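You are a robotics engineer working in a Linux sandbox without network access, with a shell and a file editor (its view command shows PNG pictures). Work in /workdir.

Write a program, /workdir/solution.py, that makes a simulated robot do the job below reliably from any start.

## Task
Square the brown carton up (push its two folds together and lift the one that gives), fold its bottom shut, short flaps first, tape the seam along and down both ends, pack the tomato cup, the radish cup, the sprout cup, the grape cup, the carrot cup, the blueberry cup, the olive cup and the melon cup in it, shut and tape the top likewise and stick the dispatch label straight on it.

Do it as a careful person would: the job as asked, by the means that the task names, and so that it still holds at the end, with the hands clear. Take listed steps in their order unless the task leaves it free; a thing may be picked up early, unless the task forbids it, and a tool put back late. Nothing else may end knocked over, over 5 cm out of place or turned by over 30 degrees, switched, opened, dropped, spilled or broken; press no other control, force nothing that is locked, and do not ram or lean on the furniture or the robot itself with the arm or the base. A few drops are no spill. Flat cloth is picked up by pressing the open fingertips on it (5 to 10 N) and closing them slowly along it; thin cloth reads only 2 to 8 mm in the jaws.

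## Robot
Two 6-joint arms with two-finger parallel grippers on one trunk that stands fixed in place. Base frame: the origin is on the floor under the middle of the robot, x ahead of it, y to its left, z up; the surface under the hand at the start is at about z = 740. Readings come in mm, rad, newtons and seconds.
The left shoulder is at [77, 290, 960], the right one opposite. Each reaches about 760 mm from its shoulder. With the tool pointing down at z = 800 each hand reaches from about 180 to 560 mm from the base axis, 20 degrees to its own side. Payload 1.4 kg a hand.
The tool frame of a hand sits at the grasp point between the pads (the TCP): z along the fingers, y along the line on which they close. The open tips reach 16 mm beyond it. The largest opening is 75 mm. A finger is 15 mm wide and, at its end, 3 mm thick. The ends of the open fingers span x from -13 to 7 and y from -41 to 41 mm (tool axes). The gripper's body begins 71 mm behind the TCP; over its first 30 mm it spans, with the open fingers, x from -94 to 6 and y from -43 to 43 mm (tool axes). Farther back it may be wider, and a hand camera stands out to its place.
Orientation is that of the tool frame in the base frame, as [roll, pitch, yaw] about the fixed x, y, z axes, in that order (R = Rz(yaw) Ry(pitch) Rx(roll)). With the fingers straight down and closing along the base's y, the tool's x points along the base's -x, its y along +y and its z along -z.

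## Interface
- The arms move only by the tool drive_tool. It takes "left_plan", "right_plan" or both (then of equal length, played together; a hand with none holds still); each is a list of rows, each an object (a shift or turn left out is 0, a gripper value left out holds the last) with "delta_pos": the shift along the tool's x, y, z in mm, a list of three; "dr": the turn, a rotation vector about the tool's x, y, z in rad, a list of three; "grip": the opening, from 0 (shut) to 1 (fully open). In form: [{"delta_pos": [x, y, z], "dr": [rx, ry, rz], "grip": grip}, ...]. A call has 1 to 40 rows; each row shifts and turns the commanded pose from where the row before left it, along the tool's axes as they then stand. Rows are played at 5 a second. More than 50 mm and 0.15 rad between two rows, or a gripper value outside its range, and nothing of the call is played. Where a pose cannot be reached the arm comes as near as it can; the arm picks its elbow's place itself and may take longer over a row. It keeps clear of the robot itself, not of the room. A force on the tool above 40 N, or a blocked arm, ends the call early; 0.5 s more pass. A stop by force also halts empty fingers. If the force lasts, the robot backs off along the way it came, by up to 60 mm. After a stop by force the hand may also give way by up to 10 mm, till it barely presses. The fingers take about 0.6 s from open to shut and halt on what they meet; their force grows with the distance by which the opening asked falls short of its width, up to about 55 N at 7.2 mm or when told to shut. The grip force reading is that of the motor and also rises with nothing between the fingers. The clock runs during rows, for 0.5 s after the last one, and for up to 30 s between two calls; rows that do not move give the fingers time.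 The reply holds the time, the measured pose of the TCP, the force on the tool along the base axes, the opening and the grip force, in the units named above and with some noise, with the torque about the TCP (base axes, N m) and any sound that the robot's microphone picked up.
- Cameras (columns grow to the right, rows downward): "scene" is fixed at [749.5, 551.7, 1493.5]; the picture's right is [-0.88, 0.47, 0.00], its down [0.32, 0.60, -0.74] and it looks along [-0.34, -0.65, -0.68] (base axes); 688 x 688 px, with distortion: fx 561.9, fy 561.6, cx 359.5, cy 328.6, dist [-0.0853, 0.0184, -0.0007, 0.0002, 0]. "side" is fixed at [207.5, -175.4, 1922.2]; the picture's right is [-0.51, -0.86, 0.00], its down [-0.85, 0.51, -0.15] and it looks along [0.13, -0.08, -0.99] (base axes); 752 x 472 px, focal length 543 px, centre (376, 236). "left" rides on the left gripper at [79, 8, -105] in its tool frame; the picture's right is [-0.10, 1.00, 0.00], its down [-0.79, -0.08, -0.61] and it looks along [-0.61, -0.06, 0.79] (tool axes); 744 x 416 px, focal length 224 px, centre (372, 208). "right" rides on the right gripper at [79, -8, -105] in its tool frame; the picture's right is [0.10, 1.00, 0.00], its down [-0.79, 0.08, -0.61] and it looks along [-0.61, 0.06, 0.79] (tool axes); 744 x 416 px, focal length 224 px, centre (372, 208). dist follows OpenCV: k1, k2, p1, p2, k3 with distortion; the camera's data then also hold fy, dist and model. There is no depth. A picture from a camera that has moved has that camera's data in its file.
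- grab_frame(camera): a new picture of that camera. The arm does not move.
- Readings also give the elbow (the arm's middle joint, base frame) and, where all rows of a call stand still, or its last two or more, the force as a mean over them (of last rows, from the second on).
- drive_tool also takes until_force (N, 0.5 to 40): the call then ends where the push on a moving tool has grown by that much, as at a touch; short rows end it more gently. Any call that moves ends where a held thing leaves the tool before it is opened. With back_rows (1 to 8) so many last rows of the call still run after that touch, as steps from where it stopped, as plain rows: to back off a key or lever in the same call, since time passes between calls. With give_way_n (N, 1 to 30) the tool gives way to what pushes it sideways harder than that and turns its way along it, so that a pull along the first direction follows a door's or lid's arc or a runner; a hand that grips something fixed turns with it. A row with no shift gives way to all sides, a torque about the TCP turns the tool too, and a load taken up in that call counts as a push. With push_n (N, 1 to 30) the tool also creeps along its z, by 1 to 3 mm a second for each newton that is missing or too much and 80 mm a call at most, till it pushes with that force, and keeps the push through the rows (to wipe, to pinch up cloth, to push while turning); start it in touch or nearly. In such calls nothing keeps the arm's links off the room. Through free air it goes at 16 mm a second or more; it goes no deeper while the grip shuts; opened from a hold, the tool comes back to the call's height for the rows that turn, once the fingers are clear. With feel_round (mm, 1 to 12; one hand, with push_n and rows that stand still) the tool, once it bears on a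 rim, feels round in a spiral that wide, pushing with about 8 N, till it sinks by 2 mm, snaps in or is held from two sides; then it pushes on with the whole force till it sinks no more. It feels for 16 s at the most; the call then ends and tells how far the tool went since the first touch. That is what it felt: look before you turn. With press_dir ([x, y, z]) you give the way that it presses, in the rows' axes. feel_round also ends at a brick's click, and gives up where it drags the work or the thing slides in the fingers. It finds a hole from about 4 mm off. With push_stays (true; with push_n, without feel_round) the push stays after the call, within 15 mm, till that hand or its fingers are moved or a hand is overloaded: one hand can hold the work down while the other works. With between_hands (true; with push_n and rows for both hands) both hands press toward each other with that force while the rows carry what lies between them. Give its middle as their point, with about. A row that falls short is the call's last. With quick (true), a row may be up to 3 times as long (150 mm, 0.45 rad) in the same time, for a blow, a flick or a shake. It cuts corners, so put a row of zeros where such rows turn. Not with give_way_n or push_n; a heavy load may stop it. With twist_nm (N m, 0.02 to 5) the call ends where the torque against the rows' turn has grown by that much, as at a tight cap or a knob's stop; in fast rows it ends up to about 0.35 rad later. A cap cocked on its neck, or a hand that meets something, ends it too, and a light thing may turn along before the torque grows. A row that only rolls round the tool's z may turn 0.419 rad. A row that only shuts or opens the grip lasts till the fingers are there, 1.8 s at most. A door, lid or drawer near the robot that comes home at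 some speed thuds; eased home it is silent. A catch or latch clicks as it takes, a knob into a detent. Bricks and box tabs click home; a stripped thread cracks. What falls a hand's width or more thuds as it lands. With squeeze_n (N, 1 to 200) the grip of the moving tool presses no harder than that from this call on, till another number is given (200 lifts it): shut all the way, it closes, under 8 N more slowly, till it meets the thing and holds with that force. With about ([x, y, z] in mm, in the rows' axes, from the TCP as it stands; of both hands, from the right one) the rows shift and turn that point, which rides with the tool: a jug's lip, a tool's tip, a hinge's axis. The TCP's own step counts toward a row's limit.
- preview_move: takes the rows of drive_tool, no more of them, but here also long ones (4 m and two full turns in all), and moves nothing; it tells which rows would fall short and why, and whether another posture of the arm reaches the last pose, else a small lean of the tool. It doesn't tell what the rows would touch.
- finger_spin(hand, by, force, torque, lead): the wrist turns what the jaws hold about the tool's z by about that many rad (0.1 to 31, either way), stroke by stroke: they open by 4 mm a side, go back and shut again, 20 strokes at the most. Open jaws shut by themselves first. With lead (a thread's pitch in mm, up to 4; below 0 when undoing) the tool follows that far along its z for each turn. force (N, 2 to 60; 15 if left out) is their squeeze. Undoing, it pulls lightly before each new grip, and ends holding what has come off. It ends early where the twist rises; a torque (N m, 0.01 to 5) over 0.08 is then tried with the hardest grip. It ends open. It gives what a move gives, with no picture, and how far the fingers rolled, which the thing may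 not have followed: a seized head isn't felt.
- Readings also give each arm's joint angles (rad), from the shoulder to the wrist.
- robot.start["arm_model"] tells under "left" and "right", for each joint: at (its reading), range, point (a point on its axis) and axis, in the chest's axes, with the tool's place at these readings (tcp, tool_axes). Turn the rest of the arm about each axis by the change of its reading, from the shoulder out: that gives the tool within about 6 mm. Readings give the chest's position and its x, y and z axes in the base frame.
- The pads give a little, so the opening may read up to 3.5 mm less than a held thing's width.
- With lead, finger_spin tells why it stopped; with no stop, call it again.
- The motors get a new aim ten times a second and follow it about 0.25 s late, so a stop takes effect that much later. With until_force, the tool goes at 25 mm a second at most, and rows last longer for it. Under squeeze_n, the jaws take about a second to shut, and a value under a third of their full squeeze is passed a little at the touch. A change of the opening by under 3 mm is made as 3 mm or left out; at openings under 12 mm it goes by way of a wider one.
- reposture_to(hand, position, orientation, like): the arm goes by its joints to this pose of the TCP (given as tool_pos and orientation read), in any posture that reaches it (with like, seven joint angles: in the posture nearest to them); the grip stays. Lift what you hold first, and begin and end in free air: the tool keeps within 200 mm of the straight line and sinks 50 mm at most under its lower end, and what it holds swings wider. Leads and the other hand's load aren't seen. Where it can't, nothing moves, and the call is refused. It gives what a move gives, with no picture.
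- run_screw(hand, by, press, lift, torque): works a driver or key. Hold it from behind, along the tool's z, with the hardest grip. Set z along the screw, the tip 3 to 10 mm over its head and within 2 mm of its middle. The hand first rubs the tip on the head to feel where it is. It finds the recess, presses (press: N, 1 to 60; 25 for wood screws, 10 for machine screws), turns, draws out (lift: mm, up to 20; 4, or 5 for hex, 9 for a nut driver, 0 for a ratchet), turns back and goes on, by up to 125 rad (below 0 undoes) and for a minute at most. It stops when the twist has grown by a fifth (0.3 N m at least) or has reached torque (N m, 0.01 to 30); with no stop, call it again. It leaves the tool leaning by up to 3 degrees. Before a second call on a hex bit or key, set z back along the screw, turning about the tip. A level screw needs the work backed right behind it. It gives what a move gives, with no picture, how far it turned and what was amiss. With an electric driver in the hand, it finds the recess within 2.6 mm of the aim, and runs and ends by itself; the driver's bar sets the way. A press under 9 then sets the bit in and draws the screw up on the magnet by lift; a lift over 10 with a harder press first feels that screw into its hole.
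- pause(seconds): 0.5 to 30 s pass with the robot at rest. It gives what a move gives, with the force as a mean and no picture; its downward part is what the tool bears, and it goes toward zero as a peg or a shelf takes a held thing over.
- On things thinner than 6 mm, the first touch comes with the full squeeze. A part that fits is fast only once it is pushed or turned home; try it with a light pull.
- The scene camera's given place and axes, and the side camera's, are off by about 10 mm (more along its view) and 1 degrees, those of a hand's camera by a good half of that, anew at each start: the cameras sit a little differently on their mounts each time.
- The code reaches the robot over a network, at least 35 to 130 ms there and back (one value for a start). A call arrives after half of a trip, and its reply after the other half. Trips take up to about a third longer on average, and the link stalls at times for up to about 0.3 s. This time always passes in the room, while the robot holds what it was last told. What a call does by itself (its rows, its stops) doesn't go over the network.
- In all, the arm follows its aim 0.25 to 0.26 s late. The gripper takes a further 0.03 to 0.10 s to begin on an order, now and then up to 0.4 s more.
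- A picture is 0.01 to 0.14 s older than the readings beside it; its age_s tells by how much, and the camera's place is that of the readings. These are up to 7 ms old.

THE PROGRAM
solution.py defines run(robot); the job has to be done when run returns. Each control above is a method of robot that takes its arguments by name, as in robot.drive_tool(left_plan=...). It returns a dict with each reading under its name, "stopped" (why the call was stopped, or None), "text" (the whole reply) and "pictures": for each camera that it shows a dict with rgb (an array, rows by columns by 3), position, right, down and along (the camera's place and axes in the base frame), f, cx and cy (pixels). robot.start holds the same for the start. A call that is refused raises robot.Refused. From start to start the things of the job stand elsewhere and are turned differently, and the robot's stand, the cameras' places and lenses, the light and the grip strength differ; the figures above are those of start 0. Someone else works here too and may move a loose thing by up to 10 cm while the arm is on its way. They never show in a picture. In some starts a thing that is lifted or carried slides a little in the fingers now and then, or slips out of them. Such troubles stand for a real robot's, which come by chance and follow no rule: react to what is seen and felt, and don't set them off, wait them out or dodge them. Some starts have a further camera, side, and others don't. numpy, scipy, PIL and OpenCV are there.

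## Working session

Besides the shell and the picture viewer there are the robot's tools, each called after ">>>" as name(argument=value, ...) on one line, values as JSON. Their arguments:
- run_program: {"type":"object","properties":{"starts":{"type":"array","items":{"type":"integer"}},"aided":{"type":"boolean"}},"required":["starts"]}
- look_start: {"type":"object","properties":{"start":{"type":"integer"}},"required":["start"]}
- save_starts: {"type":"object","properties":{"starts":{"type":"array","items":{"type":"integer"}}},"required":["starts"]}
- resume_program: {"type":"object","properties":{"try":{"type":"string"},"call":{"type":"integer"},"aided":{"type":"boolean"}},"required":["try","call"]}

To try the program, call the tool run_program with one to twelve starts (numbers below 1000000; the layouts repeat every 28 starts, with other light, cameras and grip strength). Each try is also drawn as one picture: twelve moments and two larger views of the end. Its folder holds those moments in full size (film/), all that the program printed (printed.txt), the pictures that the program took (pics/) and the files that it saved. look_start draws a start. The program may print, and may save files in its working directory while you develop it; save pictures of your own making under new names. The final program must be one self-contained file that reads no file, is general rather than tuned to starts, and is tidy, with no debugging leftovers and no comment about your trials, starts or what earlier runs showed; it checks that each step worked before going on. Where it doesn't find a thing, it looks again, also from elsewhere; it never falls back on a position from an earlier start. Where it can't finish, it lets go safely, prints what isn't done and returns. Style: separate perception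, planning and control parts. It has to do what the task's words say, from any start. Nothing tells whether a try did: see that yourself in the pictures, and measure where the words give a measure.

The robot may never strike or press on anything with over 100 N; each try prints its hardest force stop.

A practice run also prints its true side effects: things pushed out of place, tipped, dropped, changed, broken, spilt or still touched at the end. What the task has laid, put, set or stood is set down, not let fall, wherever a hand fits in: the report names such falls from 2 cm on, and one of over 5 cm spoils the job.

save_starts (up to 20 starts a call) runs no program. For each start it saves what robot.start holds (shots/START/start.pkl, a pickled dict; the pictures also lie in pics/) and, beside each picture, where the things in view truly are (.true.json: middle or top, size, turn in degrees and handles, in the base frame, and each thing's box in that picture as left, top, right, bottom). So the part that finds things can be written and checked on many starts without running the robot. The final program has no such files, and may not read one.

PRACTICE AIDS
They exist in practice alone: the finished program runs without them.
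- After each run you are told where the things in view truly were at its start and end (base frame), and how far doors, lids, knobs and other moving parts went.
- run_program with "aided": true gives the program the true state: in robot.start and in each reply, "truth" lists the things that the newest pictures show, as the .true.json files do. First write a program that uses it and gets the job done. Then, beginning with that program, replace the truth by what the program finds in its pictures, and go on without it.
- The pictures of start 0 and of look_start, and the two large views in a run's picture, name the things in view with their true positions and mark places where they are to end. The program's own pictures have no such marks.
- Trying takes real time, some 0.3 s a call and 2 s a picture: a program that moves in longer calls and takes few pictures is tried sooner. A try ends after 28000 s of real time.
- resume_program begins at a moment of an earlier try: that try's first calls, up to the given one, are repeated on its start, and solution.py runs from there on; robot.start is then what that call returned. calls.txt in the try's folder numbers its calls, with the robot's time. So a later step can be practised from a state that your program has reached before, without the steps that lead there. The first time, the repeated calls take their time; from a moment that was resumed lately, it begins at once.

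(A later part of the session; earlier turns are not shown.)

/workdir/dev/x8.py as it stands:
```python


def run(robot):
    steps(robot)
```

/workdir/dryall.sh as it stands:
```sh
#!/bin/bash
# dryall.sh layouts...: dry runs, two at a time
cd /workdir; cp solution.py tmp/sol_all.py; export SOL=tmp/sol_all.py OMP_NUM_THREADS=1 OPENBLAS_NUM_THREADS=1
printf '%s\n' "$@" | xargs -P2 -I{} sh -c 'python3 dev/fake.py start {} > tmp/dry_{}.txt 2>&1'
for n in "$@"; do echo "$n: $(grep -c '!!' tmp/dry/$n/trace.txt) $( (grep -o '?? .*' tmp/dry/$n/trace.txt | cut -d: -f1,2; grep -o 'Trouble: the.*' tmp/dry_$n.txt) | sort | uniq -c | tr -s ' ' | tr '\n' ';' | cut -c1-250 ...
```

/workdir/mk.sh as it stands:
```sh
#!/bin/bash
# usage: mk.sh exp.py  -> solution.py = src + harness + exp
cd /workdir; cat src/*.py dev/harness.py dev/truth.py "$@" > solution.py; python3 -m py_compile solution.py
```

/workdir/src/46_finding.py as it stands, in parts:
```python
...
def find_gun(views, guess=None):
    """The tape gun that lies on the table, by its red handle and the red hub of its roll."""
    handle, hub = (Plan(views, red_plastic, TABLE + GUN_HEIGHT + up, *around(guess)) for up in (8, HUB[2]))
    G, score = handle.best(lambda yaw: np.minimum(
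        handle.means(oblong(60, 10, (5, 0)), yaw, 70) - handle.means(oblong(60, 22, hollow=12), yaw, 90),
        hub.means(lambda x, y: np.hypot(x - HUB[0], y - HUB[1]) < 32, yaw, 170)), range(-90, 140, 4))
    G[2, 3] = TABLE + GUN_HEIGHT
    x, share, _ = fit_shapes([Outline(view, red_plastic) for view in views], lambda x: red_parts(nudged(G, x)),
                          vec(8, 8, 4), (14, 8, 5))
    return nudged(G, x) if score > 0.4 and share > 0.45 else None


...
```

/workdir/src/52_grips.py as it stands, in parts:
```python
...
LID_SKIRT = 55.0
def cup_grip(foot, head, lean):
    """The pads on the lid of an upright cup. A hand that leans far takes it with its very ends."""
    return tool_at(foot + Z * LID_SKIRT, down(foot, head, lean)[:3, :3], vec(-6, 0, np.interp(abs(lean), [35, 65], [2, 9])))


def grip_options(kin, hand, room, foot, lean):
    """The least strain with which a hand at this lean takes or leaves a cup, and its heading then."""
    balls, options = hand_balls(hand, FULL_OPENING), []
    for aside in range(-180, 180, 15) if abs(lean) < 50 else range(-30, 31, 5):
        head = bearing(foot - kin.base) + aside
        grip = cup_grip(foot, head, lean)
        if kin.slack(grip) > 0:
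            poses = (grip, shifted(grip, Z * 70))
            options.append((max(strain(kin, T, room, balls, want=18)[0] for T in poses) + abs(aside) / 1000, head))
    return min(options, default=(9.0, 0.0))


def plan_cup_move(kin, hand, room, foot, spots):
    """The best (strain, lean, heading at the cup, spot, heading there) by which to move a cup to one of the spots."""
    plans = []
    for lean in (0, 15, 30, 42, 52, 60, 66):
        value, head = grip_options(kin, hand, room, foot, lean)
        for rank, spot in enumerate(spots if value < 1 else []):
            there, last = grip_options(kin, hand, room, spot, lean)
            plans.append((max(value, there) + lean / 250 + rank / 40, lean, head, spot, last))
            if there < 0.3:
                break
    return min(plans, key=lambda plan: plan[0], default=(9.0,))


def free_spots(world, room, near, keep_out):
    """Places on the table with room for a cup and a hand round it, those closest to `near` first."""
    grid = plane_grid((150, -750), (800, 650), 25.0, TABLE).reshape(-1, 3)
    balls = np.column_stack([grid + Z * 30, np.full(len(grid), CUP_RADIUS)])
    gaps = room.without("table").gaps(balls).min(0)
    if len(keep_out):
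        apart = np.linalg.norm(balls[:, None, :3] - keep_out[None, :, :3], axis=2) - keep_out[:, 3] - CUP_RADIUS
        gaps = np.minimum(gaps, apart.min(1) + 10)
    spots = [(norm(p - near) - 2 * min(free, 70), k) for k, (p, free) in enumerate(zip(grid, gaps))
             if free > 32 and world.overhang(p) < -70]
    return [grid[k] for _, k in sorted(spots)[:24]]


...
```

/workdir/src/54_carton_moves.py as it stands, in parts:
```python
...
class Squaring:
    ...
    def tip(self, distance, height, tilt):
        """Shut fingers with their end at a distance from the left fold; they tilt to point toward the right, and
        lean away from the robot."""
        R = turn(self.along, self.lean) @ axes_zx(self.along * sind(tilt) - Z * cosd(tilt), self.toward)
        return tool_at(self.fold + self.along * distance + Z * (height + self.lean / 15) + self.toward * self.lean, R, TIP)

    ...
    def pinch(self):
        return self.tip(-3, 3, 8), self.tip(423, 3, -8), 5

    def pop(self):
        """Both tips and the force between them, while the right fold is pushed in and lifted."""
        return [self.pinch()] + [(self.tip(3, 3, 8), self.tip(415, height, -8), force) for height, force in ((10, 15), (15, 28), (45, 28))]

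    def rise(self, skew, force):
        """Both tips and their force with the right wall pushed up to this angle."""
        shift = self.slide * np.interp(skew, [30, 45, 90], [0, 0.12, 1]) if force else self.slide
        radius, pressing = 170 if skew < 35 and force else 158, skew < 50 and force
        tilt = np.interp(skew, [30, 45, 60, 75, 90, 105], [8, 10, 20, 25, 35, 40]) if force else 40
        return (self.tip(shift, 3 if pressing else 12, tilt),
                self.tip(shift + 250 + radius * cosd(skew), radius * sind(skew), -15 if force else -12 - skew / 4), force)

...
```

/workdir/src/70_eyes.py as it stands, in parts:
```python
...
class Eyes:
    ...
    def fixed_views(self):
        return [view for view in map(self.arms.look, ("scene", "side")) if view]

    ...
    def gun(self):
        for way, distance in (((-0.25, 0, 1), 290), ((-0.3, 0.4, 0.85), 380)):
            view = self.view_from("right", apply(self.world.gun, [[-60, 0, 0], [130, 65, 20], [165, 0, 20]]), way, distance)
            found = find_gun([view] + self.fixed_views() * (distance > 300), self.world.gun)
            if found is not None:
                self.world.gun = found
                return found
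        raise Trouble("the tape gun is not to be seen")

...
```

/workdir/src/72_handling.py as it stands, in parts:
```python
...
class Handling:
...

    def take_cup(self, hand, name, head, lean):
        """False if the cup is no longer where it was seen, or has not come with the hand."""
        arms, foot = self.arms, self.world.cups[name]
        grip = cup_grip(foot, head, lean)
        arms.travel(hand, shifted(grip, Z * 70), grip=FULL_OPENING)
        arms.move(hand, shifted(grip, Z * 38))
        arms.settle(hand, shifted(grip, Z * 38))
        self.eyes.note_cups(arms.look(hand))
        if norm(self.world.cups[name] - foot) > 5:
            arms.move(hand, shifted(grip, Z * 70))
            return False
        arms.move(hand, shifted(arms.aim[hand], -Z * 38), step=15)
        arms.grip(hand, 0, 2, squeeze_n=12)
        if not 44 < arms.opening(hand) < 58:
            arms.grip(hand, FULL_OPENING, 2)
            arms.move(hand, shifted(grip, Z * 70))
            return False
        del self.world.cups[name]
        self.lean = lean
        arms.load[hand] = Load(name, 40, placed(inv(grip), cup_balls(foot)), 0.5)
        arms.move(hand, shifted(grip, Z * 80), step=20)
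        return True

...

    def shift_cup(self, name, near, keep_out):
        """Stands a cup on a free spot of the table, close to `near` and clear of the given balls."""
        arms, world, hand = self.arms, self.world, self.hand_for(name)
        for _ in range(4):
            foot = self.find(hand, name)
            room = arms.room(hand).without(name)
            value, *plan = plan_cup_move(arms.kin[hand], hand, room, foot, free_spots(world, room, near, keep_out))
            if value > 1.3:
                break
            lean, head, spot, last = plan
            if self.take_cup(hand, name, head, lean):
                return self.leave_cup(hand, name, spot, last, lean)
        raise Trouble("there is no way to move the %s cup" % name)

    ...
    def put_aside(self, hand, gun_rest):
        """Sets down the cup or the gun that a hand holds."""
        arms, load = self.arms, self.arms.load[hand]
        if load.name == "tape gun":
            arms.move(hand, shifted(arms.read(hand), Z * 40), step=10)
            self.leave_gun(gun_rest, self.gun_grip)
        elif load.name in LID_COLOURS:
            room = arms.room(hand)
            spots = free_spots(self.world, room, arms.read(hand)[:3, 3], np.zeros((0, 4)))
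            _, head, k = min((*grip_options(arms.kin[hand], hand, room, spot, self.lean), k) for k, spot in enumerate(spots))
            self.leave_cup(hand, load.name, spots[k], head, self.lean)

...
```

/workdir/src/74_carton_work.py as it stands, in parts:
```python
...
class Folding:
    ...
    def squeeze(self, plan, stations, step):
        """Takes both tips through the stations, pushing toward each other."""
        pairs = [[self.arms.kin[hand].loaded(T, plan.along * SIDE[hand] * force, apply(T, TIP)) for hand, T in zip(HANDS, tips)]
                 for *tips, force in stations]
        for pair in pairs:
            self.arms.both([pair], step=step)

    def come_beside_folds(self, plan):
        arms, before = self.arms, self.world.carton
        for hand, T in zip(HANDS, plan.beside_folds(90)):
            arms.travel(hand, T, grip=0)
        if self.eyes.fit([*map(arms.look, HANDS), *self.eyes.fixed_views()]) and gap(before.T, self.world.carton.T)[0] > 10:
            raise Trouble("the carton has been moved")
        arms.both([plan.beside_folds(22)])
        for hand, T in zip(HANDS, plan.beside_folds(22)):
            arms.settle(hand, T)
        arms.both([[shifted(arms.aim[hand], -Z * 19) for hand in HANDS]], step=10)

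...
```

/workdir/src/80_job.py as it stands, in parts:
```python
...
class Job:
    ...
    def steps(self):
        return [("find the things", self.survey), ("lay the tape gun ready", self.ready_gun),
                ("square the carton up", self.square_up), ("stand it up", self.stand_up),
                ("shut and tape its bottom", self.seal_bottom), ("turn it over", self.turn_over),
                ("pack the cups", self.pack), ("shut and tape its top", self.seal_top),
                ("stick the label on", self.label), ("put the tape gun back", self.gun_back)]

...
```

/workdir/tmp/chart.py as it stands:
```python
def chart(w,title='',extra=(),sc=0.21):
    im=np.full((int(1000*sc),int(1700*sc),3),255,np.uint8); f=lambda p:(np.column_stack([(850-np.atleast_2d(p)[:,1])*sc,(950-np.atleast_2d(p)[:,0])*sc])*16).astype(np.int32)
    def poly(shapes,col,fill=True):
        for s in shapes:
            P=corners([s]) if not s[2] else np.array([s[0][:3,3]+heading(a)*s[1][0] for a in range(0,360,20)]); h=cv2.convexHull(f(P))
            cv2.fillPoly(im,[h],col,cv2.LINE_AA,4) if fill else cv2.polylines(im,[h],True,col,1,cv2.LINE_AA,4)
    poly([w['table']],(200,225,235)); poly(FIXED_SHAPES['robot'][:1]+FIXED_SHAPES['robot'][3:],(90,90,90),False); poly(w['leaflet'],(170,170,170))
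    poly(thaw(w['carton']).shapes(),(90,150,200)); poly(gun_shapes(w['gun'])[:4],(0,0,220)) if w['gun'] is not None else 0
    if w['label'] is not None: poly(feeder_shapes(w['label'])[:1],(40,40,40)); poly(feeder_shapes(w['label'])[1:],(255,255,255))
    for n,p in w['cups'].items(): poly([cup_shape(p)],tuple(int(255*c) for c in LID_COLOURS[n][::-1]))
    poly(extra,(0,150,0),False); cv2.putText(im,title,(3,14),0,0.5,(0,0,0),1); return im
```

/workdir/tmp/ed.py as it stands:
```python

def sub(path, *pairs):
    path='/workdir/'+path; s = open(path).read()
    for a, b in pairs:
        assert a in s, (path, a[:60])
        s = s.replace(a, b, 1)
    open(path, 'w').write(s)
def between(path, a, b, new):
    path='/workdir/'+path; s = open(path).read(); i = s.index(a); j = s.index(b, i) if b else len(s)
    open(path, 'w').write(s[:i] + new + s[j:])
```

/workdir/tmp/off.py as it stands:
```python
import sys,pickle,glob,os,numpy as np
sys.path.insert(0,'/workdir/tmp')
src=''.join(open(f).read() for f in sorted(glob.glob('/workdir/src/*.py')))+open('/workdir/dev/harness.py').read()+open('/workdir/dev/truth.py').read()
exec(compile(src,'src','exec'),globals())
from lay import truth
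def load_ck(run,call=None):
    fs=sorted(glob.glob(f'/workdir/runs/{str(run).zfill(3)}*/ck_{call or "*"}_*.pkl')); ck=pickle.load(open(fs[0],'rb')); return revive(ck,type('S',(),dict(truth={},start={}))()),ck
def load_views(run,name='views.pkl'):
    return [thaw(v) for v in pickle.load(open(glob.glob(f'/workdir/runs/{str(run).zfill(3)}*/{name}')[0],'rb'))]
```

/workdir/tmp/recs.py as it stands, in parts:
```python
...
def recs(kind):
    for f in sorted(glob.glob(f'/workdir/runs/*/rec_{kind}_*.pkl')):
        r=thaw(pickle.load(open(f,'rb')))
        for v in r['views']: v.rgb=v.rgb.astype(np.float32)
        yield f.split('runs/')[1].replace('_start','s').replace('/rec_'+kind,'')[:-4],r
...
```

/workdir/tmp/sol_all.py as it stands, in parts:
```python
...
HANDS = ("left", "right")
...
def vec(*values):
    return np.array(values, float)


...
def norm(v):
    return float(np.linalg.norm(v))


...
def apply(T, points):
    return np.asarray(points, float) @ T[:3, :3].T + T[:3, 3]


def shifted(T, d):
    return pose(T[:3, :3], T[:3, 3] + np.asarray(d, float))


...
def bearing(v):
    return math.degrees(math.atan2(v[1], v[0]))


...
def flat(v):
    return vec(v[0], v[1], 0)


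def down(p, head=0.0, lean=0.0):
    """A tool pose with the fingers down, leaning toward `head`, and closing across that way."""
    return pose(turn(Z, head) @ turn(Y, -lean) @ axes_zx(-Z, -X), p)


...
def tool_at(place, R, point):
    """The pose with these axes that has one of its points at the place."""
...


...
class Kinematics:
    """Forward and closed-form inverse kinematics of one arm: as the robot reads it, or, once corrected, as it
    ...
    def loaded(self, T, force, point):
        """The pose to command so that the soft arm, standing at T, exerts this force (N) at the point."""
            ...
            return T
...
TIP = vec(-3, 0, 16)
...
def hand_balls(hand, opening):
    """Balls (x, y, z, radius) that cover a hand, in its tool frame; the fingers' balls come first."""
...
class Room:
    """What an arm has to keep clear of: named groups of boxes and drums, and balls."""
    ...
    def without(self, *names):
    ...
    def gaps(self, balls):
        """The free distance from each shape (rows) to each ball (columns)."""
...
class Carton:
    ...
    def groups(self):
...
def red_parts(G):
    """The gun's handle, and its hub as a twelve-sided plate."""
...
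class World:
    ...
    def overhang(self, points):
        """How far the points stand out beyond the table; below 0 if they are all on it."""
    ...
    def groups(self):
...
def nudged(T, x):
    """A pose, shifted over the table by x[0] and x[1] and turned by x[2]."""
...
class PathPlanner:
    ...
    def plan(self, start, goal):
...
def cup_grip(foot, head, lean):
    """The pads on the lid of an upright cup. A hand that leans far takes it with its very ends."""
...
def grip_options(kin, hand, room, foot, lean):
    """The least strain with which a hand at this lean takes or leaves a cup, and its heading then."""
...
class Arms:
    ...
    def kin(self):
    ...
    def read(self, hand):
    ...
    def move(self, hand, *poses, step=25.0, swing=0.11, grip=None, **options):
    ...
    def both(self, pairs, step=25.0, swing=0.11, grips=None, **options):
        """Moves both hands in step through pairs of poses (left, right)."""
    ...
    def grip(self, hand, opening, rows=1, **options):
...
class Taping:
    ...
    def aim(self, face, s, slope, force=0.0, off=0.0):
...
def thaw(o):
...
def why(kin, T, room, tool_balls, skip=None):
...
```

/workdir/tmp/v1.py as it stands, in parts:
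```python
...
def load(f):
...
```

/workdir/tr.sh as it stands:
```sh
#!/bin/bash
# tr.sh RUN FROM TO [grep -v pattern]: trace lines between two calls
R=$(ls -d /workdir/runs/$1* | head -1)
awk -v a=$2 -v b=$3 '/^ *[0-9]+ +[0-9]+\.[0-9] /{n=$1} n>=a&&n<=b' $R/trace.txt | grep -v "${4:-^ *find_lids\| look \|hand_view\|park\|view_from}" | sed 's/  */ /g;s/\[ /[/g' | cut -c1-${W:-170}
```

View /workdir/tmp/m.png

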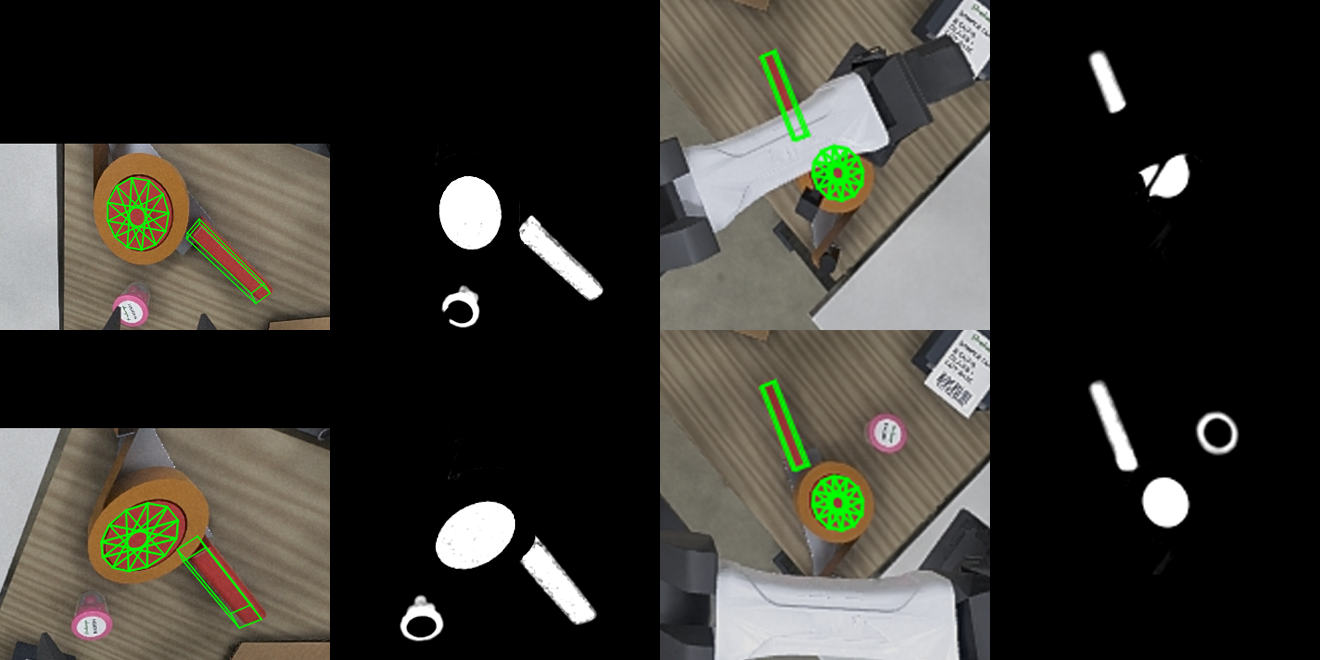

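```bash
cd /workdir; python3 - <<'E'
exec(open('/workdir/tmp/ed.py').read())
sub('src/46_finding.py',("range(-90, 140, 4))","range(-180, 180, 4))"),('''red_parts(nudged(G, x)),
                          vec''','''red_parts(nudged(G, x)),
                             vec'''))
sub('src/70_eyes.py',("find_gun([view] + self.fixed_views() * (distance > 300), self","find_gun([view] + (self.fixed_views() if distance > 300 else []), self"))
E
./mk.sh dev/x8.py; sleep 200; cat tmp/dryall.txt
```

```text
(no output)
```

>>> resume_program(try="098_start24", call=58, aided=true)

```text
start 24: the program ran to its end; ended at 285 s after 99 calls; force stops 0; side effects: none; picture: runs/099_start24/film.png
truly, at the start (base frame, mm): brown carton middle [407.0, 47.0, 742.0], turned -60.0 degrees; tomato cup middle [353.0, 432.0, 770.0], turned 45.0 degrees; brown carton inside top [371.0, 27.0, 828.0], turned -60.0 degrees; radish cup middle [468.0, -488.0, 770.0], turned -143.0 degrees; sprout cup middle [564.0, 212.0, 770.0], turned 168.0 degrees; grape cup middle [337.0, 255.0, 770.0], turned 166.0 degrees; carrot cup middle [431.0, 304.0, 770.0], turned 104.0 degrees; blueberry cup middle [467.0, 401.0, 770.0], turned -117.0 degrees; olive cup middle [641.0, 322.0, 770.0], turned 132.0 degrees; melon cup middle [672.0, 421.0, 770.0], turned 118.0 degrees; dispatch label middle [618.0, -502.0, 815.0], turned -82.0 degrees; brown carton left bottom flap middle [311.0, 39.0, 749.0], turned to 0.0 degrees (shut 90.0, open 0.0); brown carton front bottom flap middle [328.0, 2.0, 742.0], turned to 0.0 degrees (shut 90.0, open 0.0); brown carton left wall middle [387.0, 82.0, 749.0], turned to 2.0 degrees (shut 90.0, open 0.0); brown carton back bottom flap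 middle [412.0, -145.0, 752.0], turned to 0.0 degrees (shut 90.0, open 0.0); brown carton left top flap middle [463.0, 126.0, 749.0], turned to 0.0 degrees (shut 90.0, open 0.0)
truly, at the end (base frame, mm): tomato cup middle [353.0, 432.0, 770.0], turned 45.0 degrees; brown carton inside top [387.0, 93.0, 828.0], turned -87.0 degrees; radish cup middle [468.0, -488.0, 770.0], turned -143.0 degrees; sprout cup middle [576.0, 229.0, 770.0], turned 166.0 degrees; grape cup middle [337.0, 255.0, 770.0], turned 166.0 degrees; carrot cup middle [431.0, 304.0, 770.0], turned 104.0 degrees; blueberry cup middle [467.0, 401.0, 770.0], turned -117.0 degrees; olive cup middle [641.0, 322.0, 770.0], turned 132.0 degrees; melon cup middle [672.0, 421.0, 770.0], turned 118.0 degrees; dispatch label middle [618.0, -502.0, 815.0], turned -82.0 degrees; red tape gun middle [401.0, -425.0, 769.0], turned 42.0 degrees; brown carton right bottom flap middle [354.0, -120.0, 745.0], turned to -0.0 degrees (shut 90.0, open 0.0); brown carton front bottom flap middle [338.0, 90.0, 742.0], turned to 0.0 degrees (shut 90.0, open 0.0); brown carton left bottom flap middle [340.0, 130.0, 749.0], turned to 0.0 degrees (shut 90.0, open 0.0); brown carton back bottom flap middle [348.0, -80.0, 752.0], turned to 0.0 degrees (shut 90.0, open 0.0); brown carton left wall middle [427.0, 135.0, 749.0], turned to 2.0 degrees (shut 90.0, open 0.0)
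truly, parts that move: brown carton left bottom flap turns from 90 (shut) to 0 (open) degrees: 0 at the start, 0 to 0 on the way, 0 at the end; brown carton front bottom flap turns from 90 (shut) to 0 (open) degrees: 0 at the start, 0 to 0 on the way, 0 at the end; brown carton left wall turns from 90 (shut) to 0 (open) degrees: 2 at the start, 2 to 2 on the way, 2 at the end; brown carton back bottom flap turns from 90 (shut) to 0 (open) degrees: 0 at the start, 0 to 0 on the way, 0 at the end; brown carton left top flap turns from 90 (shut) to 0 (open) degrees: 0 at the start, 0 to 0 on the way, 0 at the end; brown carton front top flap turns from 90 (shut) to 0 (open) degrees: 0 at the start, 0 to 0 on the way, 0 at the end; brown carton back wall turns from 90 (shut) to 0 (open) degrees: 178 at the start, 178 to 178 on the way, 178 at the end; brown carton right bottom flap turns from 90 (shut) to 0 (open) degrees: -0 at the start, -0 to -0 on the way, -0 at the end
[ready_gun 77] FAILED in square_up call 157 the carton is not as it should be
```

```bash
cd /workdir; ./tr.sh 099 100 160 "find_lids\|File\|\^\^\|_cup\| look \|let_go\|hand_view" | head -48; cat tmp/dryall.txt
```

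```text
100 210.5 come_beside_fo:2314 R[539 -234 850] e[-3 2 5] a0 F[0 0 2] o0.0 
 fit_carton 0.94 at [450. -27. 746.] yaw -60 pitch 90 roll 0 skew 1 up [0, 0, 5, 1] low [0, 0, 0, 0]
 true at [449. -26. 747.] yaw -60 pitch 90 roll 0 skew 2 up [0, 0, 5, 1] low [0, 0, 0, 0]
105 212.6 come_beside_fo:2317 L[319 158 779] e[-1 2 1] a0 F[0 -1 3] o0.0 R[539 -234 779] e[-3 2 1] a0 F[0 0 2] o0.0 
106 213.4 come_beside_fo:2319 L[319 157 778] e[-1 2 1] a0 F[-3 1 2] o0.0 
107 214.2 come_beside_fo:2319 R[542 -235 777] e[-3 3 1] a0 F[-7 0 1] o0.0 
108 215.0 come_beside_fo:2319 R[543 -236 778] e[-2 3 1] a0 F[-8 -1 2] o0.0 
109 216.0 come_beside_fo:2320 L[320 155 760] e[0 1 2] a0 F[-2 1 2] o0.0 R[542 -236 760] e[-3 3 2] a0 F[0 1 2] o0.0 
110 217.9 squeeze:2309 L[328 145 760] e[-13 15 -5] a5 F[2 2 0] o0.0 R[533 -225 758] e[9 -13 -1] a4 F[-6 -6 2] o0.0 
111 219.5 squeeze:2309 L[347 159 761] e[-8 14 -4] a4 F[-6 5 5] o0.0 R[512 -232 758] e[14 -11 -1] a5 F[9 -4 1] o0.0 
112 221.3 squeeze:2309 L[366 171 761] e[-5 15 -3] a4 F[-5 6 3] o0.0 R[483 -237 759] e[9 -11 -1] a4 F[9 -5 -1] o0.0 
113 223.1 squeeze:2309 L[387 180 761] e[0 14 -2] a4 F[-1 4 1] o0.0 R[454 -240 759] e[6 -10 -1] a4 F[0 -5 1] o0.0 
114 224.7 squeeze:2309 L[405 184 760] e[1 13 -2] a4 F[-6 4 2] o0.0 R[424 -240 760] e[2 -11 -1] a3 F[5 -4 -2] o0.0 
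115 227.5 fetch:2326 L[399 195 843] e[-1 0 -3] a0 F[2 0 -3] o0.0 R[423 -254 843] e[0 1 -3] a0 F[1 2 -2] o0.0 
 fit_carton 0.99 at [440. -27. 747.] yaw -86 pitch 90 roll 0 skew 2 up [0, 1, 2, 1] low [0, 0, 0, 0]
 true at [438. -27. 747.] yaw -87 pitch 90 roll 0 skew 2 up [0, 0, 2, 0] low [0, 0, 0, 0]
122 234.6 come_beside_fo:2314 L[423 198 847] e[0 1 1] a0 F[-7 2 1] o0.0 
123 236.2 come_beside_fo:2314 R[448 -251 847] e[-3 2 1] a1 F[-8 0 0] o0.0 
 fit_carton 0.97 at [438. -28. 747.] yaw -87 pitch 90 roll 0 skew 2 up [0, 1, 3, 1] low [0, 0, 0, 0]
 true at [438. -27. 747.] yaw -87 pitch 90 roll 0 skew 2 up [0, 0, 3, 1] low [0, 0, 0, 0]
128 238.3 come_beside_fo:2317 L[425 197 780] e[2 1 2] a0 F[-1 0 2] o0.0 R[450 -251 778] e[-1 2 0] a1 F[-2 0 2] o0.0 
129 239.1 come_beside_fo:2319 L[422 197 778] e[2 1 1] a0 F[5 0 0] o0.0 
130 239.9 come_beside_fo:2319 R[451 -253 778] e[-1 2 0] a1 F[-6 0 0] o0.0 
131 241.0 come_beside_fo:2320 L[421 197 760] e[1 1 3] a1 F[0 0 2] o0.0 R[450 -253 761] e[-2 2 2] a1 F[1 0 2] o0.0 
132 242.8 squeeze:2309 L[424 182 762] e[-2 9 1] a3 F[3 2 1] o0.0 R[448 -238 760] e[-2 -11 -1] a3 F[-3 -4 1] o0.0 
133 245.0 squeeze:2309 L[435 139 770] e[2 2 1] a1 F[1 0 1] o0.0 R[443 -191 772] e[-4 -1 -2] a1 F[2 0 -3] o0.0 
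134 247.4 squeeze:2309 L[441 103 786] e[2 2 1] a1 F[-5 1 2] o0.0 R[440 -155 791] e[-2 -1 -2] a1 F[-1 0 -1] o0.0 
135 249.3 squeeze:2309 L[441 103 786] e[2 1 2] a1 F[-3 2 1] o0.0 R[441 -155 820] e[-2 -1 -3] a0 F[0 0 -2] o0.0 
136 250.9 squeeze:2309 L[433 147 766] e[2 -2 0] a0 F[-2 0 2] o0.0 R[445 -181 849] e[-1 3 -1] a1 F[-2 0 -2] o0.0 
137 252.2 squeeze:2309 L[433 140 766] e[2 0 1] a1 F[-5 1 0] o0.0 R[445 -169 874] e[-1 1 -1] a1 F[-7 -1 0] o0.0 
138 253.4 squeeze:2309 L[433 111 777] e[1 3 0] a0 F[-1 1 0] o0.0 R[445 -179 897] e[-2 1 -2] a1 F[-1 2 -3] o0.0 
139 254.6 squeeze:2309 L[435 76 777] e[1 2 1] a0 F[-4 2 2] o0.0 R[446 -183 913] e[-1 2 -1] a1 F[6 1 0] o0.0 
140 255.8 squeeze:2309 L[437 45 775] e[2 3 0] a0 F[3 -1 1] o0.0 R[445 -185 917] e[-2 2 -1] a1 F[4 1 -3] o0.0 
141 257.2 squeeze:2309 L[435 47 773] e[2 0 1] a0 F[2 0 0] o0.0 R[442 -147 913] e[-3 1 1] a0 F[-6 -2 0] o0.0 
142 259.4 squeeze:2309 L[432 56 766] e[1 -2 2] a0 F[-3 1 0] o0.0 R[451 -239 910] e[1 -1 0] a1 F[-3 0 0] o0.0 
143 261.0 squeeze:2309 L[432 56 766] e[1 -1 2] a0 F[-3 0 0] o0.0 R[451 -298 884] e[-3 2 0] a1 F[-7 2 -1] o0.0 
144 262.6 squeeze:2309 L[432 56 766] e[1 -1 2] a0 F[-3 0 1] o0.0 R[456 -342 836] e[-1 2 2] a0 F[5 -1 1] o0.0 
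145 264.3 pop:2336 R[460 -393 882] e[0 1 -2] a0 F[5 -3 -1] o0.0 
 fit_carton 0.48 at [443. -156. 747.] yaw -87 pitch 90 roll 0 skew 2 up [2, 0, 2, 0] low [0, 0, 0, 0]
 true at [434. 10. 747.] yaw -87 pitch 90 roll 0 skew 2 up [0, 0, 0, 0] low [0, 0, 0, 0]
 fit_carton 0.50 at [443. -155. 747.] yaw -87 pitch 90 roll 0 skew 2 up [1, 0, 2, 0] low [0, 0, 0, 0]
 true at [434. 10. 747.] yaw -87 pitch 90 roll 0 skew 2 up [0, 0, 0, 0] low [0, 0, 0, 0]
 fit_carton 0.48 at [443. -155. 747.] yaw -87 pitch 90 roll 0 skew 2 up [2, 0, 2, 0] low [0, 0, 0, 0]
 fit_carton 0.48 at [442. -155. 747.] yaw -87 pitch 90 roll 0 skew 2 up [2, 0, 2, 0] low [0, 0, 0, 0]
 Traceback (most recent call last):
 try: getattr(job, name)()
 self.insist(pop, lambda: skew() > 20, "the carton does not open")
 if done():
0: 0   t=1184
1: 0   t=1193
2: 0  1 ?? take:2609 right [ 383. -526. 825.] j2 0.62 gun/b19 -2 arm 636;  t=1107
3: 0  FAILED in survey call 2 no part of the table is in reach of both hands t=7
4: 0   t=1159
5: 0  3 Trouble: there is no way to move the carrot cup; FAILED in square_up call 52 the carton does not open t=65
6: 0   t=1199
7: 0  1 ?? take:2609 right [ 399. -490. 825.] j2 0.61 gun/b12 -12 arm 629;  t=1109
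8: 0   t=1128
9: 0  1 ?? take:2609 right [ 526. -444. 825.] j5 0.42 gun/b20 -4 arm 587;  t=1105
10: 0  3 Trouble: there is no way to move the melon cup; FAILED in pack call 469 the melon cup is not in the carton t=766
11: 1   t=1132
12: 0  1 ?? take:2609 right [ 460. -542. 825.] j4 0.69 gun/b12 -12 arm 648;  t=1137
13: 0   t=1146
14: 0   t=1147
15: 0   t=1122
16: 0   t=1119
17: 0   t=1122
18: 0  1 ?? take:2609 right [ 526. -469. 825.] j3 0.60 gun/b14 -5 arm 613;  t=1043
19: 0   t=1192
20: 0   t=1134
21: 0   t=1115
22: 0  1 ?? take:2609 right [ 499. -461. 825.] j3 0.45 gun/b18 -5 arm 602;  t=1058
23: 0   t=1145
24: 0   t=1145
25: 0   t=1134
26: 0  3 Trouble: there is no way to move the melon cup; FAILED in square_up call 78 the carton does not open t=89
27: 0   t=1183
```

```bash
cd /workdir; python3 - <<'E'
exec(open('/workdir/tmp/ed.py').read())
sub('src/54_carton_moves.py',
('''        return self.tip(-3, 3, 8), self.tip(423, 3, -8), 5
''','''        """Both tips, the force between them, and the force that keeps the left one on the table."""
        return self.tip(-1, 0, 8), self.tip(421, 2, -8), 5, 3
'''),
('''        """Both tips and the force between them, while the right fold is pushed in and lifted."""
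''','''        """The same, while the right fold is pushed in and lifted."""
'''),
('''[(self.tip(3, 3, 8), self.tip(415, height, -8), force) for height, force in ((10, 15), (15, 28), (45, 28))]''',
 '''[(self.tip(3, 0, 8), self.tip(415, height, -8), force, 6)
                                 for height, force in ((7, 15), (14, 28), (45, 28))]'''),
('''"""Both tips and their force with the right wall''','''"""The same, with the right wall'''),
("self.tip(shift, 3 if pressing else 12, tilt)","self.tip(shift, 1 if pressing else 12, tilt)"),
("-15 if force else -12 - skew / 4), force)","-15 if force else -12 - skew / 4), force, 3 * pressing)"))
between('src/74_carton_work.py','        pairs = [[self.arms.kin[hand].loaded(T, plan.along','    def come_beside','''        for *tips, force, downward in stations:
            pushes = plan.along * force - Z * downward, -plan.along * force
            self.arms.both([[self.arms.kin[hand].loaded(T, push, apply(T, TIP)) for hand, T, push in zip(HANDS, tips, pushes)]], step=step)

''')
sub('src/74_carton_work.py',("shifted(arms.aim[hand], -Z * 19) for","shifted(arms.aim[hand], -Z * 22) for"))
E
grep -n "rise(\|pop()\|pinch()" src/*.py | cut -c1-150; sed -n '/^def label_grip/,$p' src/58*.py; grep -n -A12 "^def strain" src/50*.py; cat > tmp/a.py <<'E'
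exec(open('/workdir/tmp/recs.py').read()); exec(open('/workdir/tmp/chart.py').read())
W=pickle.load(open('tmp/worlds.pkl','rb')); st=pickle.load(open('shots/0/start.pkl','rb')); kin={h:Kinematics(st,h) for h in HANDS}
for k,name,hand in ((5,'carrot','left'),(10,'melon','left'),(26,'melon','left'),(26,'melon','right')):
    w=World(); w.__dict__.update(thaw(W[k])); foot=w.cups[name]; room=Room(w.groups()).without(name)
    print(k,name,hand,foot.round())
    for lean in (0,30,42,52,60,66,75,85):
        v,head=grip_options(kin[hand],hand,room,foot,lean); head=head if v<9 else bearing(foot-kin[hand].base); g=cup_grip(foot,head,lean)
        print('   ',lean,round(v,2),why(kin[hand],g,room,hand_balls(hand,75)),'|',why(kin[hand],shifted(g,Z*70),room,hand_balls(hand,75)))
print(sorted([(round(min(norm(flat(p-kin[h].base)) for h in HANDS)),k,n) for k,w in enumerate(W) for n,p in w['cups'].items() if k!=3])[-14:])
E
python3 tmp/a.py | grep -v "9.0 unreachable | unreachable"
```

```text
src/54_carton_moves.py:29:        return [self.pinch()] + [(self.tip(3, 0, 8), self.tip(415, height, -8), force, 6)
src/54_carton_moves.py:32:    def rise(self, skew, force):
src/54_carton_moves.py:235:    tips += [plan.beside_folds(3), plan.rise(60, 9), plan.rise(105, 6), (plan.tip(plan.slide - 30, 20, 40), plan.beside_fol
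src/74_carton_work.py:31:            self.squeeze(stage, [stage.pinch()], 6)
src/74_carton_work.py:38:        self.squeeze(plan, plan.pop(), 5)
src/74_carton_work.py:39:        self.squeeze(plan, [plan.rise(*key) for key in ((30, 12), (45, 10), (60, 9), (75, 8), (90, 7), (105, 6))], 12)
src/74_carton_work.py:40:        self.squeeze(plan, [plan.rise(skew, 0) for skew in (80, 55, 30)], 14)
src/80_job.py:82:        def pop():
def label_grip(L, slant, pitch, angle):
    """The pads on the near end of a label, which they have lifted by `angle` about its far end."""
    R = turn(L[:3, 0], -pitch) @ axes_zy(L[:3, 1] * cosd(slant) + L[:3, 0] * sind(slant), Z)
    reach = 2 * LABEL_HALF[1] - 8
    return tool_at(apply(L, [0, LABEL_HALF[1] - reach * cosd(angle), reach * sind(angle)]), R, vec(-5, 0, 8))


def label_spot(carton):
    """Where the leaflet has the label: lengthwise in the middle of one long flap."""
    return carton.T @ pose(turn(Z, 90), [0, 47, HALF_HEIGHT + BOARD / 2])


def plan_label(kin, room, L, spot):
    """The slant at which the hand holds the label, and its pitch at the feeder and on the carton."""
    balls, plans = close_hand("right", 20), []

    def trouble(place, slant, pitch):
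        low = label_grip(place, slant, pitch, 5)
        poses = shifted(low, Z * 8 - place[:3, 1] * 35), low, shifted(label_grip(place, slant, pitch, 45), Z * 30)
        return max(strain(kin, T, room, balls, list(range(132)), 10)[0] for T in poses) + abs(pitch - 25) / 60

    for slant in (0, 8, 16, 25):
        (take, first), (lay, last) = (min((trouble(place, slant, pitch), pitch) for pitch in pitches)
                                      for place, pitches in ((L, (15, 20, 25, 30, 35, 40)), (spot, (25, 30, 35))))
        plans.append((max(take, lay) + slant / 100, slant, first, last))
    return min(plans)[1:]


def wiping(spot, x, y):
    """The left fingers on the label, at so flat an angle that they slide over it."""
    place = apply(spot, [x, y, 0])
    return Touch(tool_at(place, down(place, -35, 48)[:3, :3], vec(2, 0, 16)), place, -Z, 12.0)
91:def strain(kin, T, room, tool_balls, skip=None, want=25.0):
92-    """How awkward a tool pose is: 0 with room to spare, 1 at a joint's end or in touch, more beyond.
93-    The balls that `skip` picks may touch. Also gives the arm's balls."""
94-    q = kin.inverse(T)
95-    if q is None:
96-        return 6 + norm(T[:3, 3] - kin.base) / 200, None
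97-    balls = arm_balls(kin, q, tool_balls)
98-    tested = balls if skip is None else np.delete(balls, skip, 0)
99-    return max(0.0, 1 - kin.margin(q) / 0.35, 1 - room.clearance(tested) / want), balls
100-
101-
102-def camera_mount(hand):
103-    return pose(axes_zx([-0.61, -0.06 * SIDE[hand], 0.79], [-0.10 * SIDE[hand], 1, 0]), CAMERA_IN_TOOL[hand])
5 carrot left [565. -40. 740.]
    30 9.03 j2 0.28 leaflet/b0 32 | unreachable
    42 0.0 j2 0.83 leaflet/b0 33 | j2 0.73 leaflet/b0 74
    52 0.0 j2 1.10 carton/b33 24 | j2 1.04 leaflet/b0 76
    60 0.59 j4 0.98 carton/b33 8 | j4 0.98 leaflet/b0 67
    66 1.37 j4 0.93 carton/b33 -6 | j4 0.93 carton/b33 64
    75 2.01 j3 0.75 carton/b33 -18 | j4 0.87 carton/b33 43
    85 3.21 j3 0.26 table/b33 -40 | j3 0.42 carton/b33 18
10 melon left [806. 327. 740.]
    66 9.0 j2 -0.01 blueberry/b33 -15 | j2 -0.07 blueberry/b33 14
    75 1.98 j2 0.36 table/b33 -18 | j2 0.42 blueberry/b33 -5
    85 3.21 j2 0.45 table/b33 -40 | j2 0.57 blueberry/b33 -3
26 melon left [507. -96. 740.]
    30 0.34 j2 0.45 table/b0 40 | j2 0.23 robot/b44 84
    42 0.0 j2 0.92 table/b0 42 | j2 0.83 robot/b44 79
    52 0.0 j1 1.17 carton/b33 25 | j2 1.12 robot/b44 79
    60 0.57 j4 0.98 carton/b33 8 | j4 0.98 carton/b33 78
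    66 1.36 j4 0.93 carton/b33 -6 | j4 0.93 carton/b33 64
    75 2.2 j3 0.53 carton/b33 -22 | j3 0.71 carton/b33 41
    85 3.21 j3 0.22 table/b33 -40 | j3 0.38 carton/b33 18
26 melon right [507. -96. 740.]
    0 0.39 j5 0.30 table/b11 40 | j3 0.25 robot/b44 79
    30 0.0 j2 1.29 table/b0 40 | j3 1.08 robot/b44 80
    42 0.0 j2 1.10 table/b0 42 | j2 1.19 robot/b44 84
    52 0.0 j2 0.92 carton/b33 22 | j2 0.97 robot/b44 86
    60 0.04 j2 0.93 table/b33 18 | j4 0.95 carton/b33 80
    66 0.82 j3 0.68 table/b33 4 | j2 0.84 carton/b33 63
    75 1.99 j3 0.24 table/b33 -18 | j3 0.50 carton/b33 39
    85 3.24 j3 0.01 table/b33 -40 | j3 0.21 carton/b33 16
[(668, 7, 'melon'), (672, 18, 'grape'), (674, 21, 'olive'), (681, 7, 'grape'), (683, 22, 'grape'), (686, 20, 'melon'), (686, 27, 'melon'), (695, 10, 'olive'), (701, 9, 'melon'), (708, 19, 'olive'), (718, 11, 'melon'), (725, 21, 'melon'), (728, 27, 'blueberry'), (746, 10, 'melon')]
```

```bash
cd /workdir; python3 - <<'E'
exec(open('/workdir/tmp/ed.py').read())
sub('src/52_grips.py',
('''    return tool_at(foot + Z * LID_SKIRT, down(foot, head, lean)[:3, :3], vec(-6, 0, np.interp(abs(lean), [35, 65], [2, 9])))
''','''    height, depth = LID_SKIRT + np.interp(lean, [60, 69], [0, 5]), np.interp(abs(lean), [35, 65], [2, 9])
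    return tool_at(foot + Z * height, down(foot, head, lean)[:3, :3], vec(-6, 0, depth))


def over(grip, height):
    """A pose on the way to a grip: from above, and for a hand that reaches far out also from behind."""
    return shifted(grip, height * (Z - flat(grip[:3, 2]) * np.interp(-grip[2, 2], [0.4, 0.65], [0.6, 0])))
'''),
("poses = (grip, shifted(grip, Z * 70))","poses = (grip, over(grip, 70))"),
("(0, 15, 30, 42, 52, 60, 66):","(0, 15, 30, 42, 52, 60, 66, 69):"),
('''def free_spots(world, room, near, keep_out):
    """Places on the table with room for a cup and a hand round it, those closest to `near` first."""
''','''def free_spots(world, kin, room, near, keep_out):
    """Places in an arm's reach with room for a cup and a hand round it, those closest to `near` first."""
'''),
('''    spots = [(norm(p - near) - 2 * min(free, 70), k) for k, (p, free) in enumerate(zip(grid, gaps))
             if free > 32 and world.overhang(p) < -70]
    return [grid[k] for _, k in sorted(spots)[:24]]
''','''    reach = np.linalg.norm((grid - kin.base)[:, :2], axis=1)
    costs = np.linalg.norm(grid - near, axis=1) - 2 * np.minimum(gaps, 70) + 1.5 * np.maximum(reach - 420, 0)
    spots = []
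    for k in np.argsort(costs):
        if gaps[k] > 32 and reach[k] < 700 and world.overhang(grid[k]) < -60 and all(norm(grid[k] - p) > 45 for p in spots):
            spots.append(grid[k])
    return spots[:30]
'''))
s=open('src/72_handling.py').read()
a,b=s.index('    def take_cup'),s.index('    def shift_cup')
import re
t=re.sub(r'shifted\(grip, Z \* (\d+)\)',r'over(grip, \1)',s[a:b]).replace("arms.move(hand, shifted(arms.aim[hand], -Z * 38), step=15)","arms.move(hand, shifted(arms.aim[hand], grip[:3, 3] - over(grip, 38)[:3, 3]), step=15)")
s=s[:a]+t+s[b:]
s=s.replace("free_spots(world, room,","free_spots(world, arms.kin[hand], room,").replace("free_spots(self.world, room,","free_spots(self.world, arms.kin[hand], room,")
open('src/72_handling.py','w').write(s)
sub('src/80_job.py',('''("stick the label on", self.label), ("put the tape gun back", self.gun_back)]''','''("put the tape gun back", self.gun_back), ("stick the label on", self.label)]'''))
E
./mk.sh dev/x8.py; (./dryall.sh 5 10 26 2 7 9 12 18 22 27 21 0 > tmp/dryall.txt 2>&1 &) ; sleep 1
```

```text
(no output)
```

>>> resume_program(try="099_start24", call=77, aided=true)

```text
start 24: the program ran to its end; ended at 762 s after 293 calls; force stops 0; side effects: none; picture: runs/100_start24/film.png
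truly, at the start (base frame, mm): brown carton middle [407.0, 47.0, 742.0], turned -60.0 degrees; tomato cup middle [353.0, 432.0, 770.0], turned 45.0 degrees; brown carton inside top [371.0, 27.0, 828.0], turned -60.0 degrees; radish cup middle [468.0, -488.0, 770.0], turned -143.0 degrees; sprout cup middle [564.0, 212.0, 770.0], turned 168.0 degrees; grape cup middle [337.0, 255.0, 770.0], turned 166.0 degrees; carrot cup middle [431.0, 304.0, 770.0], turned 104.0 degrees; blueberry cup middle [467.0, 401.0, 770.0], turned -117.0 degrees; olive cup middle [641.0, 322.0, 770.0], turned 132.0 degrees; melon cup middle [672.0, 421.0, 770.0], turned 118.0 degrees; dispatch label middle [618.0, -502.0, 815.0], turned -82.0 degrees; brown carton left bottom flap middle [311.0, 39.0, 749.0], turned to 0.0 degrees (shut 90.0, open 0.0); brown carton front bottom flap middle [328.0, 2.0, 742.0], turned to 0.0 degrees (shut 90.0, open 0.0); brown carton left wall middle [387.0, 82.0, 749.0], turned to 2.0 degrees (shut 90.0, open 0.0); brown carton back bottom flap middle [412.0, -145.0, 752.0], turned to 0.0 degrees (shut 90.0, open 0.0); brown carton left top flap middle [463.0, 126.0, 749.0], turned to 0.0 degrees (shut 90.0, open 0.0)
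truly, at the end (base frame, mm): brown carton middle [554.0, -47.0, 790.0], turned -99.0 degrees; tomato cup middle [353.0, 432.0, 770.0], turned 45.0 degrees; brown carton inside top [469.0, -33.0, 748.0], turned -99.0 degrees; radish cup middle [468.0, -488.0, 770.0], turned -143.0 degrees; sprout cup middle [526.0, 274.0, 770.0], turned 175.0 degrees; grape cup middle [415.0, 245.0, 770.0], turned 163.0 degrees; carrot cup middle [431.0, 304.0, 770.0], turned 104.0 degrees; blueberry cup middle [467.0, 401.0, 770.0], turned -117.0 degrees; olive cup middle [641.0, 322.0, 770.0], turned 132.0 degrees; melon cup middle [672.0, 421.0, 770.0], turned 118.0 degrees; dispatch label middle [618.0, -502.0, 815.0], turned -82.0 degrees; brown carton right top flap middle [449.0, -155.0, 877.0], turned to -0.0 degrees (shut 90.0, open 0.0); brown carton back top flap middle [385.0, -12.0, 881.0], turned to 1.5 degrees (shut 90.0, open 0.0); brown carton left top flap middle [490.0, 95.0, 877.0], turned to 0.9 degrees (shut 90.0, open 0.0); brown carton front top flap middle [553.0, -47.0, 881.0], turned to 1.3 degrees (shut 90.0, open 0.0); brown carton right wall middle [448.0, -154.0, 790.0], turned to 92.1 degrees (shut 90.0, open 0.0)
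truly, parts that move: brown carton left bottom flap turns from 90 (shut) to 0 (open) degrees: 0 at the start, 0 to 151.7 on the way, 90.8 at the end; brown carton front bottom flap turns from 90 (shut) to 0 (open) degrees: 0 at the start, -1.7 to 90.6 on the way, 90.3 at the end; brown carton left wall turns from 90 (shut) to 0 (open) degrees: 2 at the start, 2 to 120.2 on the way, 92.1 at the end; brown carton back bottom flap turns from 90 (shut) to 0 (open) degrees: 0 at the start, -8.1 to 90.3 on the way, 90.2 at the end; brown carton left top flap turns from 90 (shut) to 0 (open) degrees: 0 at the start, 0 to 2.1 on the way, 0.9 at the end; brown carton right bottom flap turns from 90 (shut) to 0 (open) degrees: -0 at the start, -0 to 158.3 on the way, 94.9 at the end; brown carton right wall turns from 90 (shut) to 0 (open) degrees: 2 at the start, 2 to 135 on the way, 92.1 at the end; brown carton back wall turns from 90 (shut) to 0 (open) degrees: 178 at the start, 45 to 178 on the way, 87.9 at the end
[square_up 197] [stand_up 211] [seal_bottom 315] Trouble: the carton's flap is not in the fingers
Trouble: the carton's flap is not in the fingers
FAILED in turn_over call 370 the carton does not turn as it should
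```

```bash
cd /workdir; ./tr.sh 100 300 372 "find_lids\|File\|\^\^\|_cup\| look \|let_go\|hand_view\|park\|roll" | head -48; cat tmp/dryall.txt
```

```text
300 600.9 cut:2595 L[299 521 1001] e[-1 1 1] a0 F[-5 -6 -3] o0.0 
304 616.0 leave_gun:2301 R[520 -401 986] e[-4 -2 3] a1 F[-8 2 -7] o21.8 
305 619.0 leave_gun:2301 R[373 -476 859] e[-4 -3 0] a1 F[3 -1 -3] o21.8 
306 620.9 leave_gun:2302 R[373 -477 772] e[-4 -3 3] a1 F[0 0 -1] o21.8 
309 624.5 leave_gun:2305 R[375 -475 874] e[-1 -2 -5] a0 F[0 0 -2] o51.8 
 tape_cover [1.0, 1.0, 1.0]
 ===== turn_over
316 638.0 lay_down:2402 L[325 95 881] e[-1 2 -2] a0 F[1 0 -2] o0.0 
317 640.4 lay_down:2402 R[353 -250 887] e[-1 1 1] a0 F[0 1 3] o0.0 
318 641.4 lay_down:2403 L[327 71 883] e[-1 0 0] a0 F[-1 0 3] o0.0 R[349 -229 886] e[-3 0 0] a0 F[-2 -2 -2] o0.0 
319 642.6 lay_down:2405 L[327 64 884] e[2 3 -1] a1 F[-1 12 0] o0.0 R[350 -222 886] e[0 -4 -2] a1 F[0 -9 -1] o0.0 
320 651.3 lay_down:2406 L[405 63 918] e[7 4 -3] a3 F[-5 7 3] o0.0 R[404 -223 921] e[-1 -4 -3] a2 F[-3 -5 2] o0.0 
321 653.4 lay_down:2406 L[436 62 896] e[4 4 -1] a1 F[-4 8 3] o0.0 R[437 -224 897] e[-2 -5 -3] a2 F[-4 -5 2] o0.0 
322 654.8 lay_down:2407 L[439 95 893] e[3 2 -2] a0 F[1 -2 -3] o0.0 R[439 -253 900] e[-2 0 2] a0 F[-5 4 2] o0.0 
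330 681.2 stand_up:2386 L[268 -64 937] e[4 -1 1] a0 F[-1 1 2] o55.3 
331 682.9 stand_up:2387 L[323 -83 927] e[3 0 1] a0 F[-2 1 2] o55.3 
332 684.3 stand_up:2388 L[323 -84 929] e[3 -1 3] a0 F[1 1 0] o2.6 
333 689.3 stand_up:2392 L[470 -27 901] e[2 1 1] a1 F[5 -4 2] o2.6 
336 692.8 stand_up:2395 L[461 -12 947] e[1 -1 -3] a0 F[-4 1 -2] o49.7 
344 713.5 stand_up:2386 L[278 18 944] e[1 0 0] a0 F[0 1 4] o54.7 
345 715.1 stand_up:2387 L[331 -7 932] e[2 1 1] a0 F[-3 3 3] o54.7 
346 716.6 stand_up:2388 L[331 -8 933] e[2 0 2] a0 F[-1 3 3] o0.0 
349 720.9 withdraw:1937 L[291 13 981] e[3 0 -1] a0 F[2 0 -4] o15.0 
359 744.6 stand_up:2386 L[330 35 957] e[0 -2 -1] a0 F[0 0 1] o55.0 
360 746.2 stand_up:2387 L[374 0 937] e[1 0 -2] a1 F[-4 2 2] o55.0 
361 747.6 stand_up:2388 L[374 0 937] e[1 -1 -2] a1 F[-2 0 1] o0.0 
364 751.9 withdraw:1937 L[341 29 988] e[3 -1 -1] a0 F[2 0 -3] o15.0 
 Traceback (most recent call last):
 try: getattr(job, name)()
 self.carry_carton(self.folding.stand_up, shifted(self.site, Y * 55 - X * 10))
 self.insist(lambda: carry(goal), there, "the carton does not turn as it should")
 raise Trouble(failure)
<run_path>.Trouble: the carton does not turn as it should

5: 0   t=1150
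10: 0   t=1149
26: 0  9 ?? come_beside_folds:2325 right [ 222. -285. 846.] j2 0.54 robot/b33 -0 arm 361; 3 Trouble: the flat carton does not slide; FAILED in square_up call 176 the carton does not open t=146
2: 0   t=1149
7: 0   t=1158
9: 0   t=1135
12: 0   t=1194
18: 0   t=1094
22: 0   t=1109
27: 0   t=1176
21: 0   t=1122
0: 0   t=1175
```

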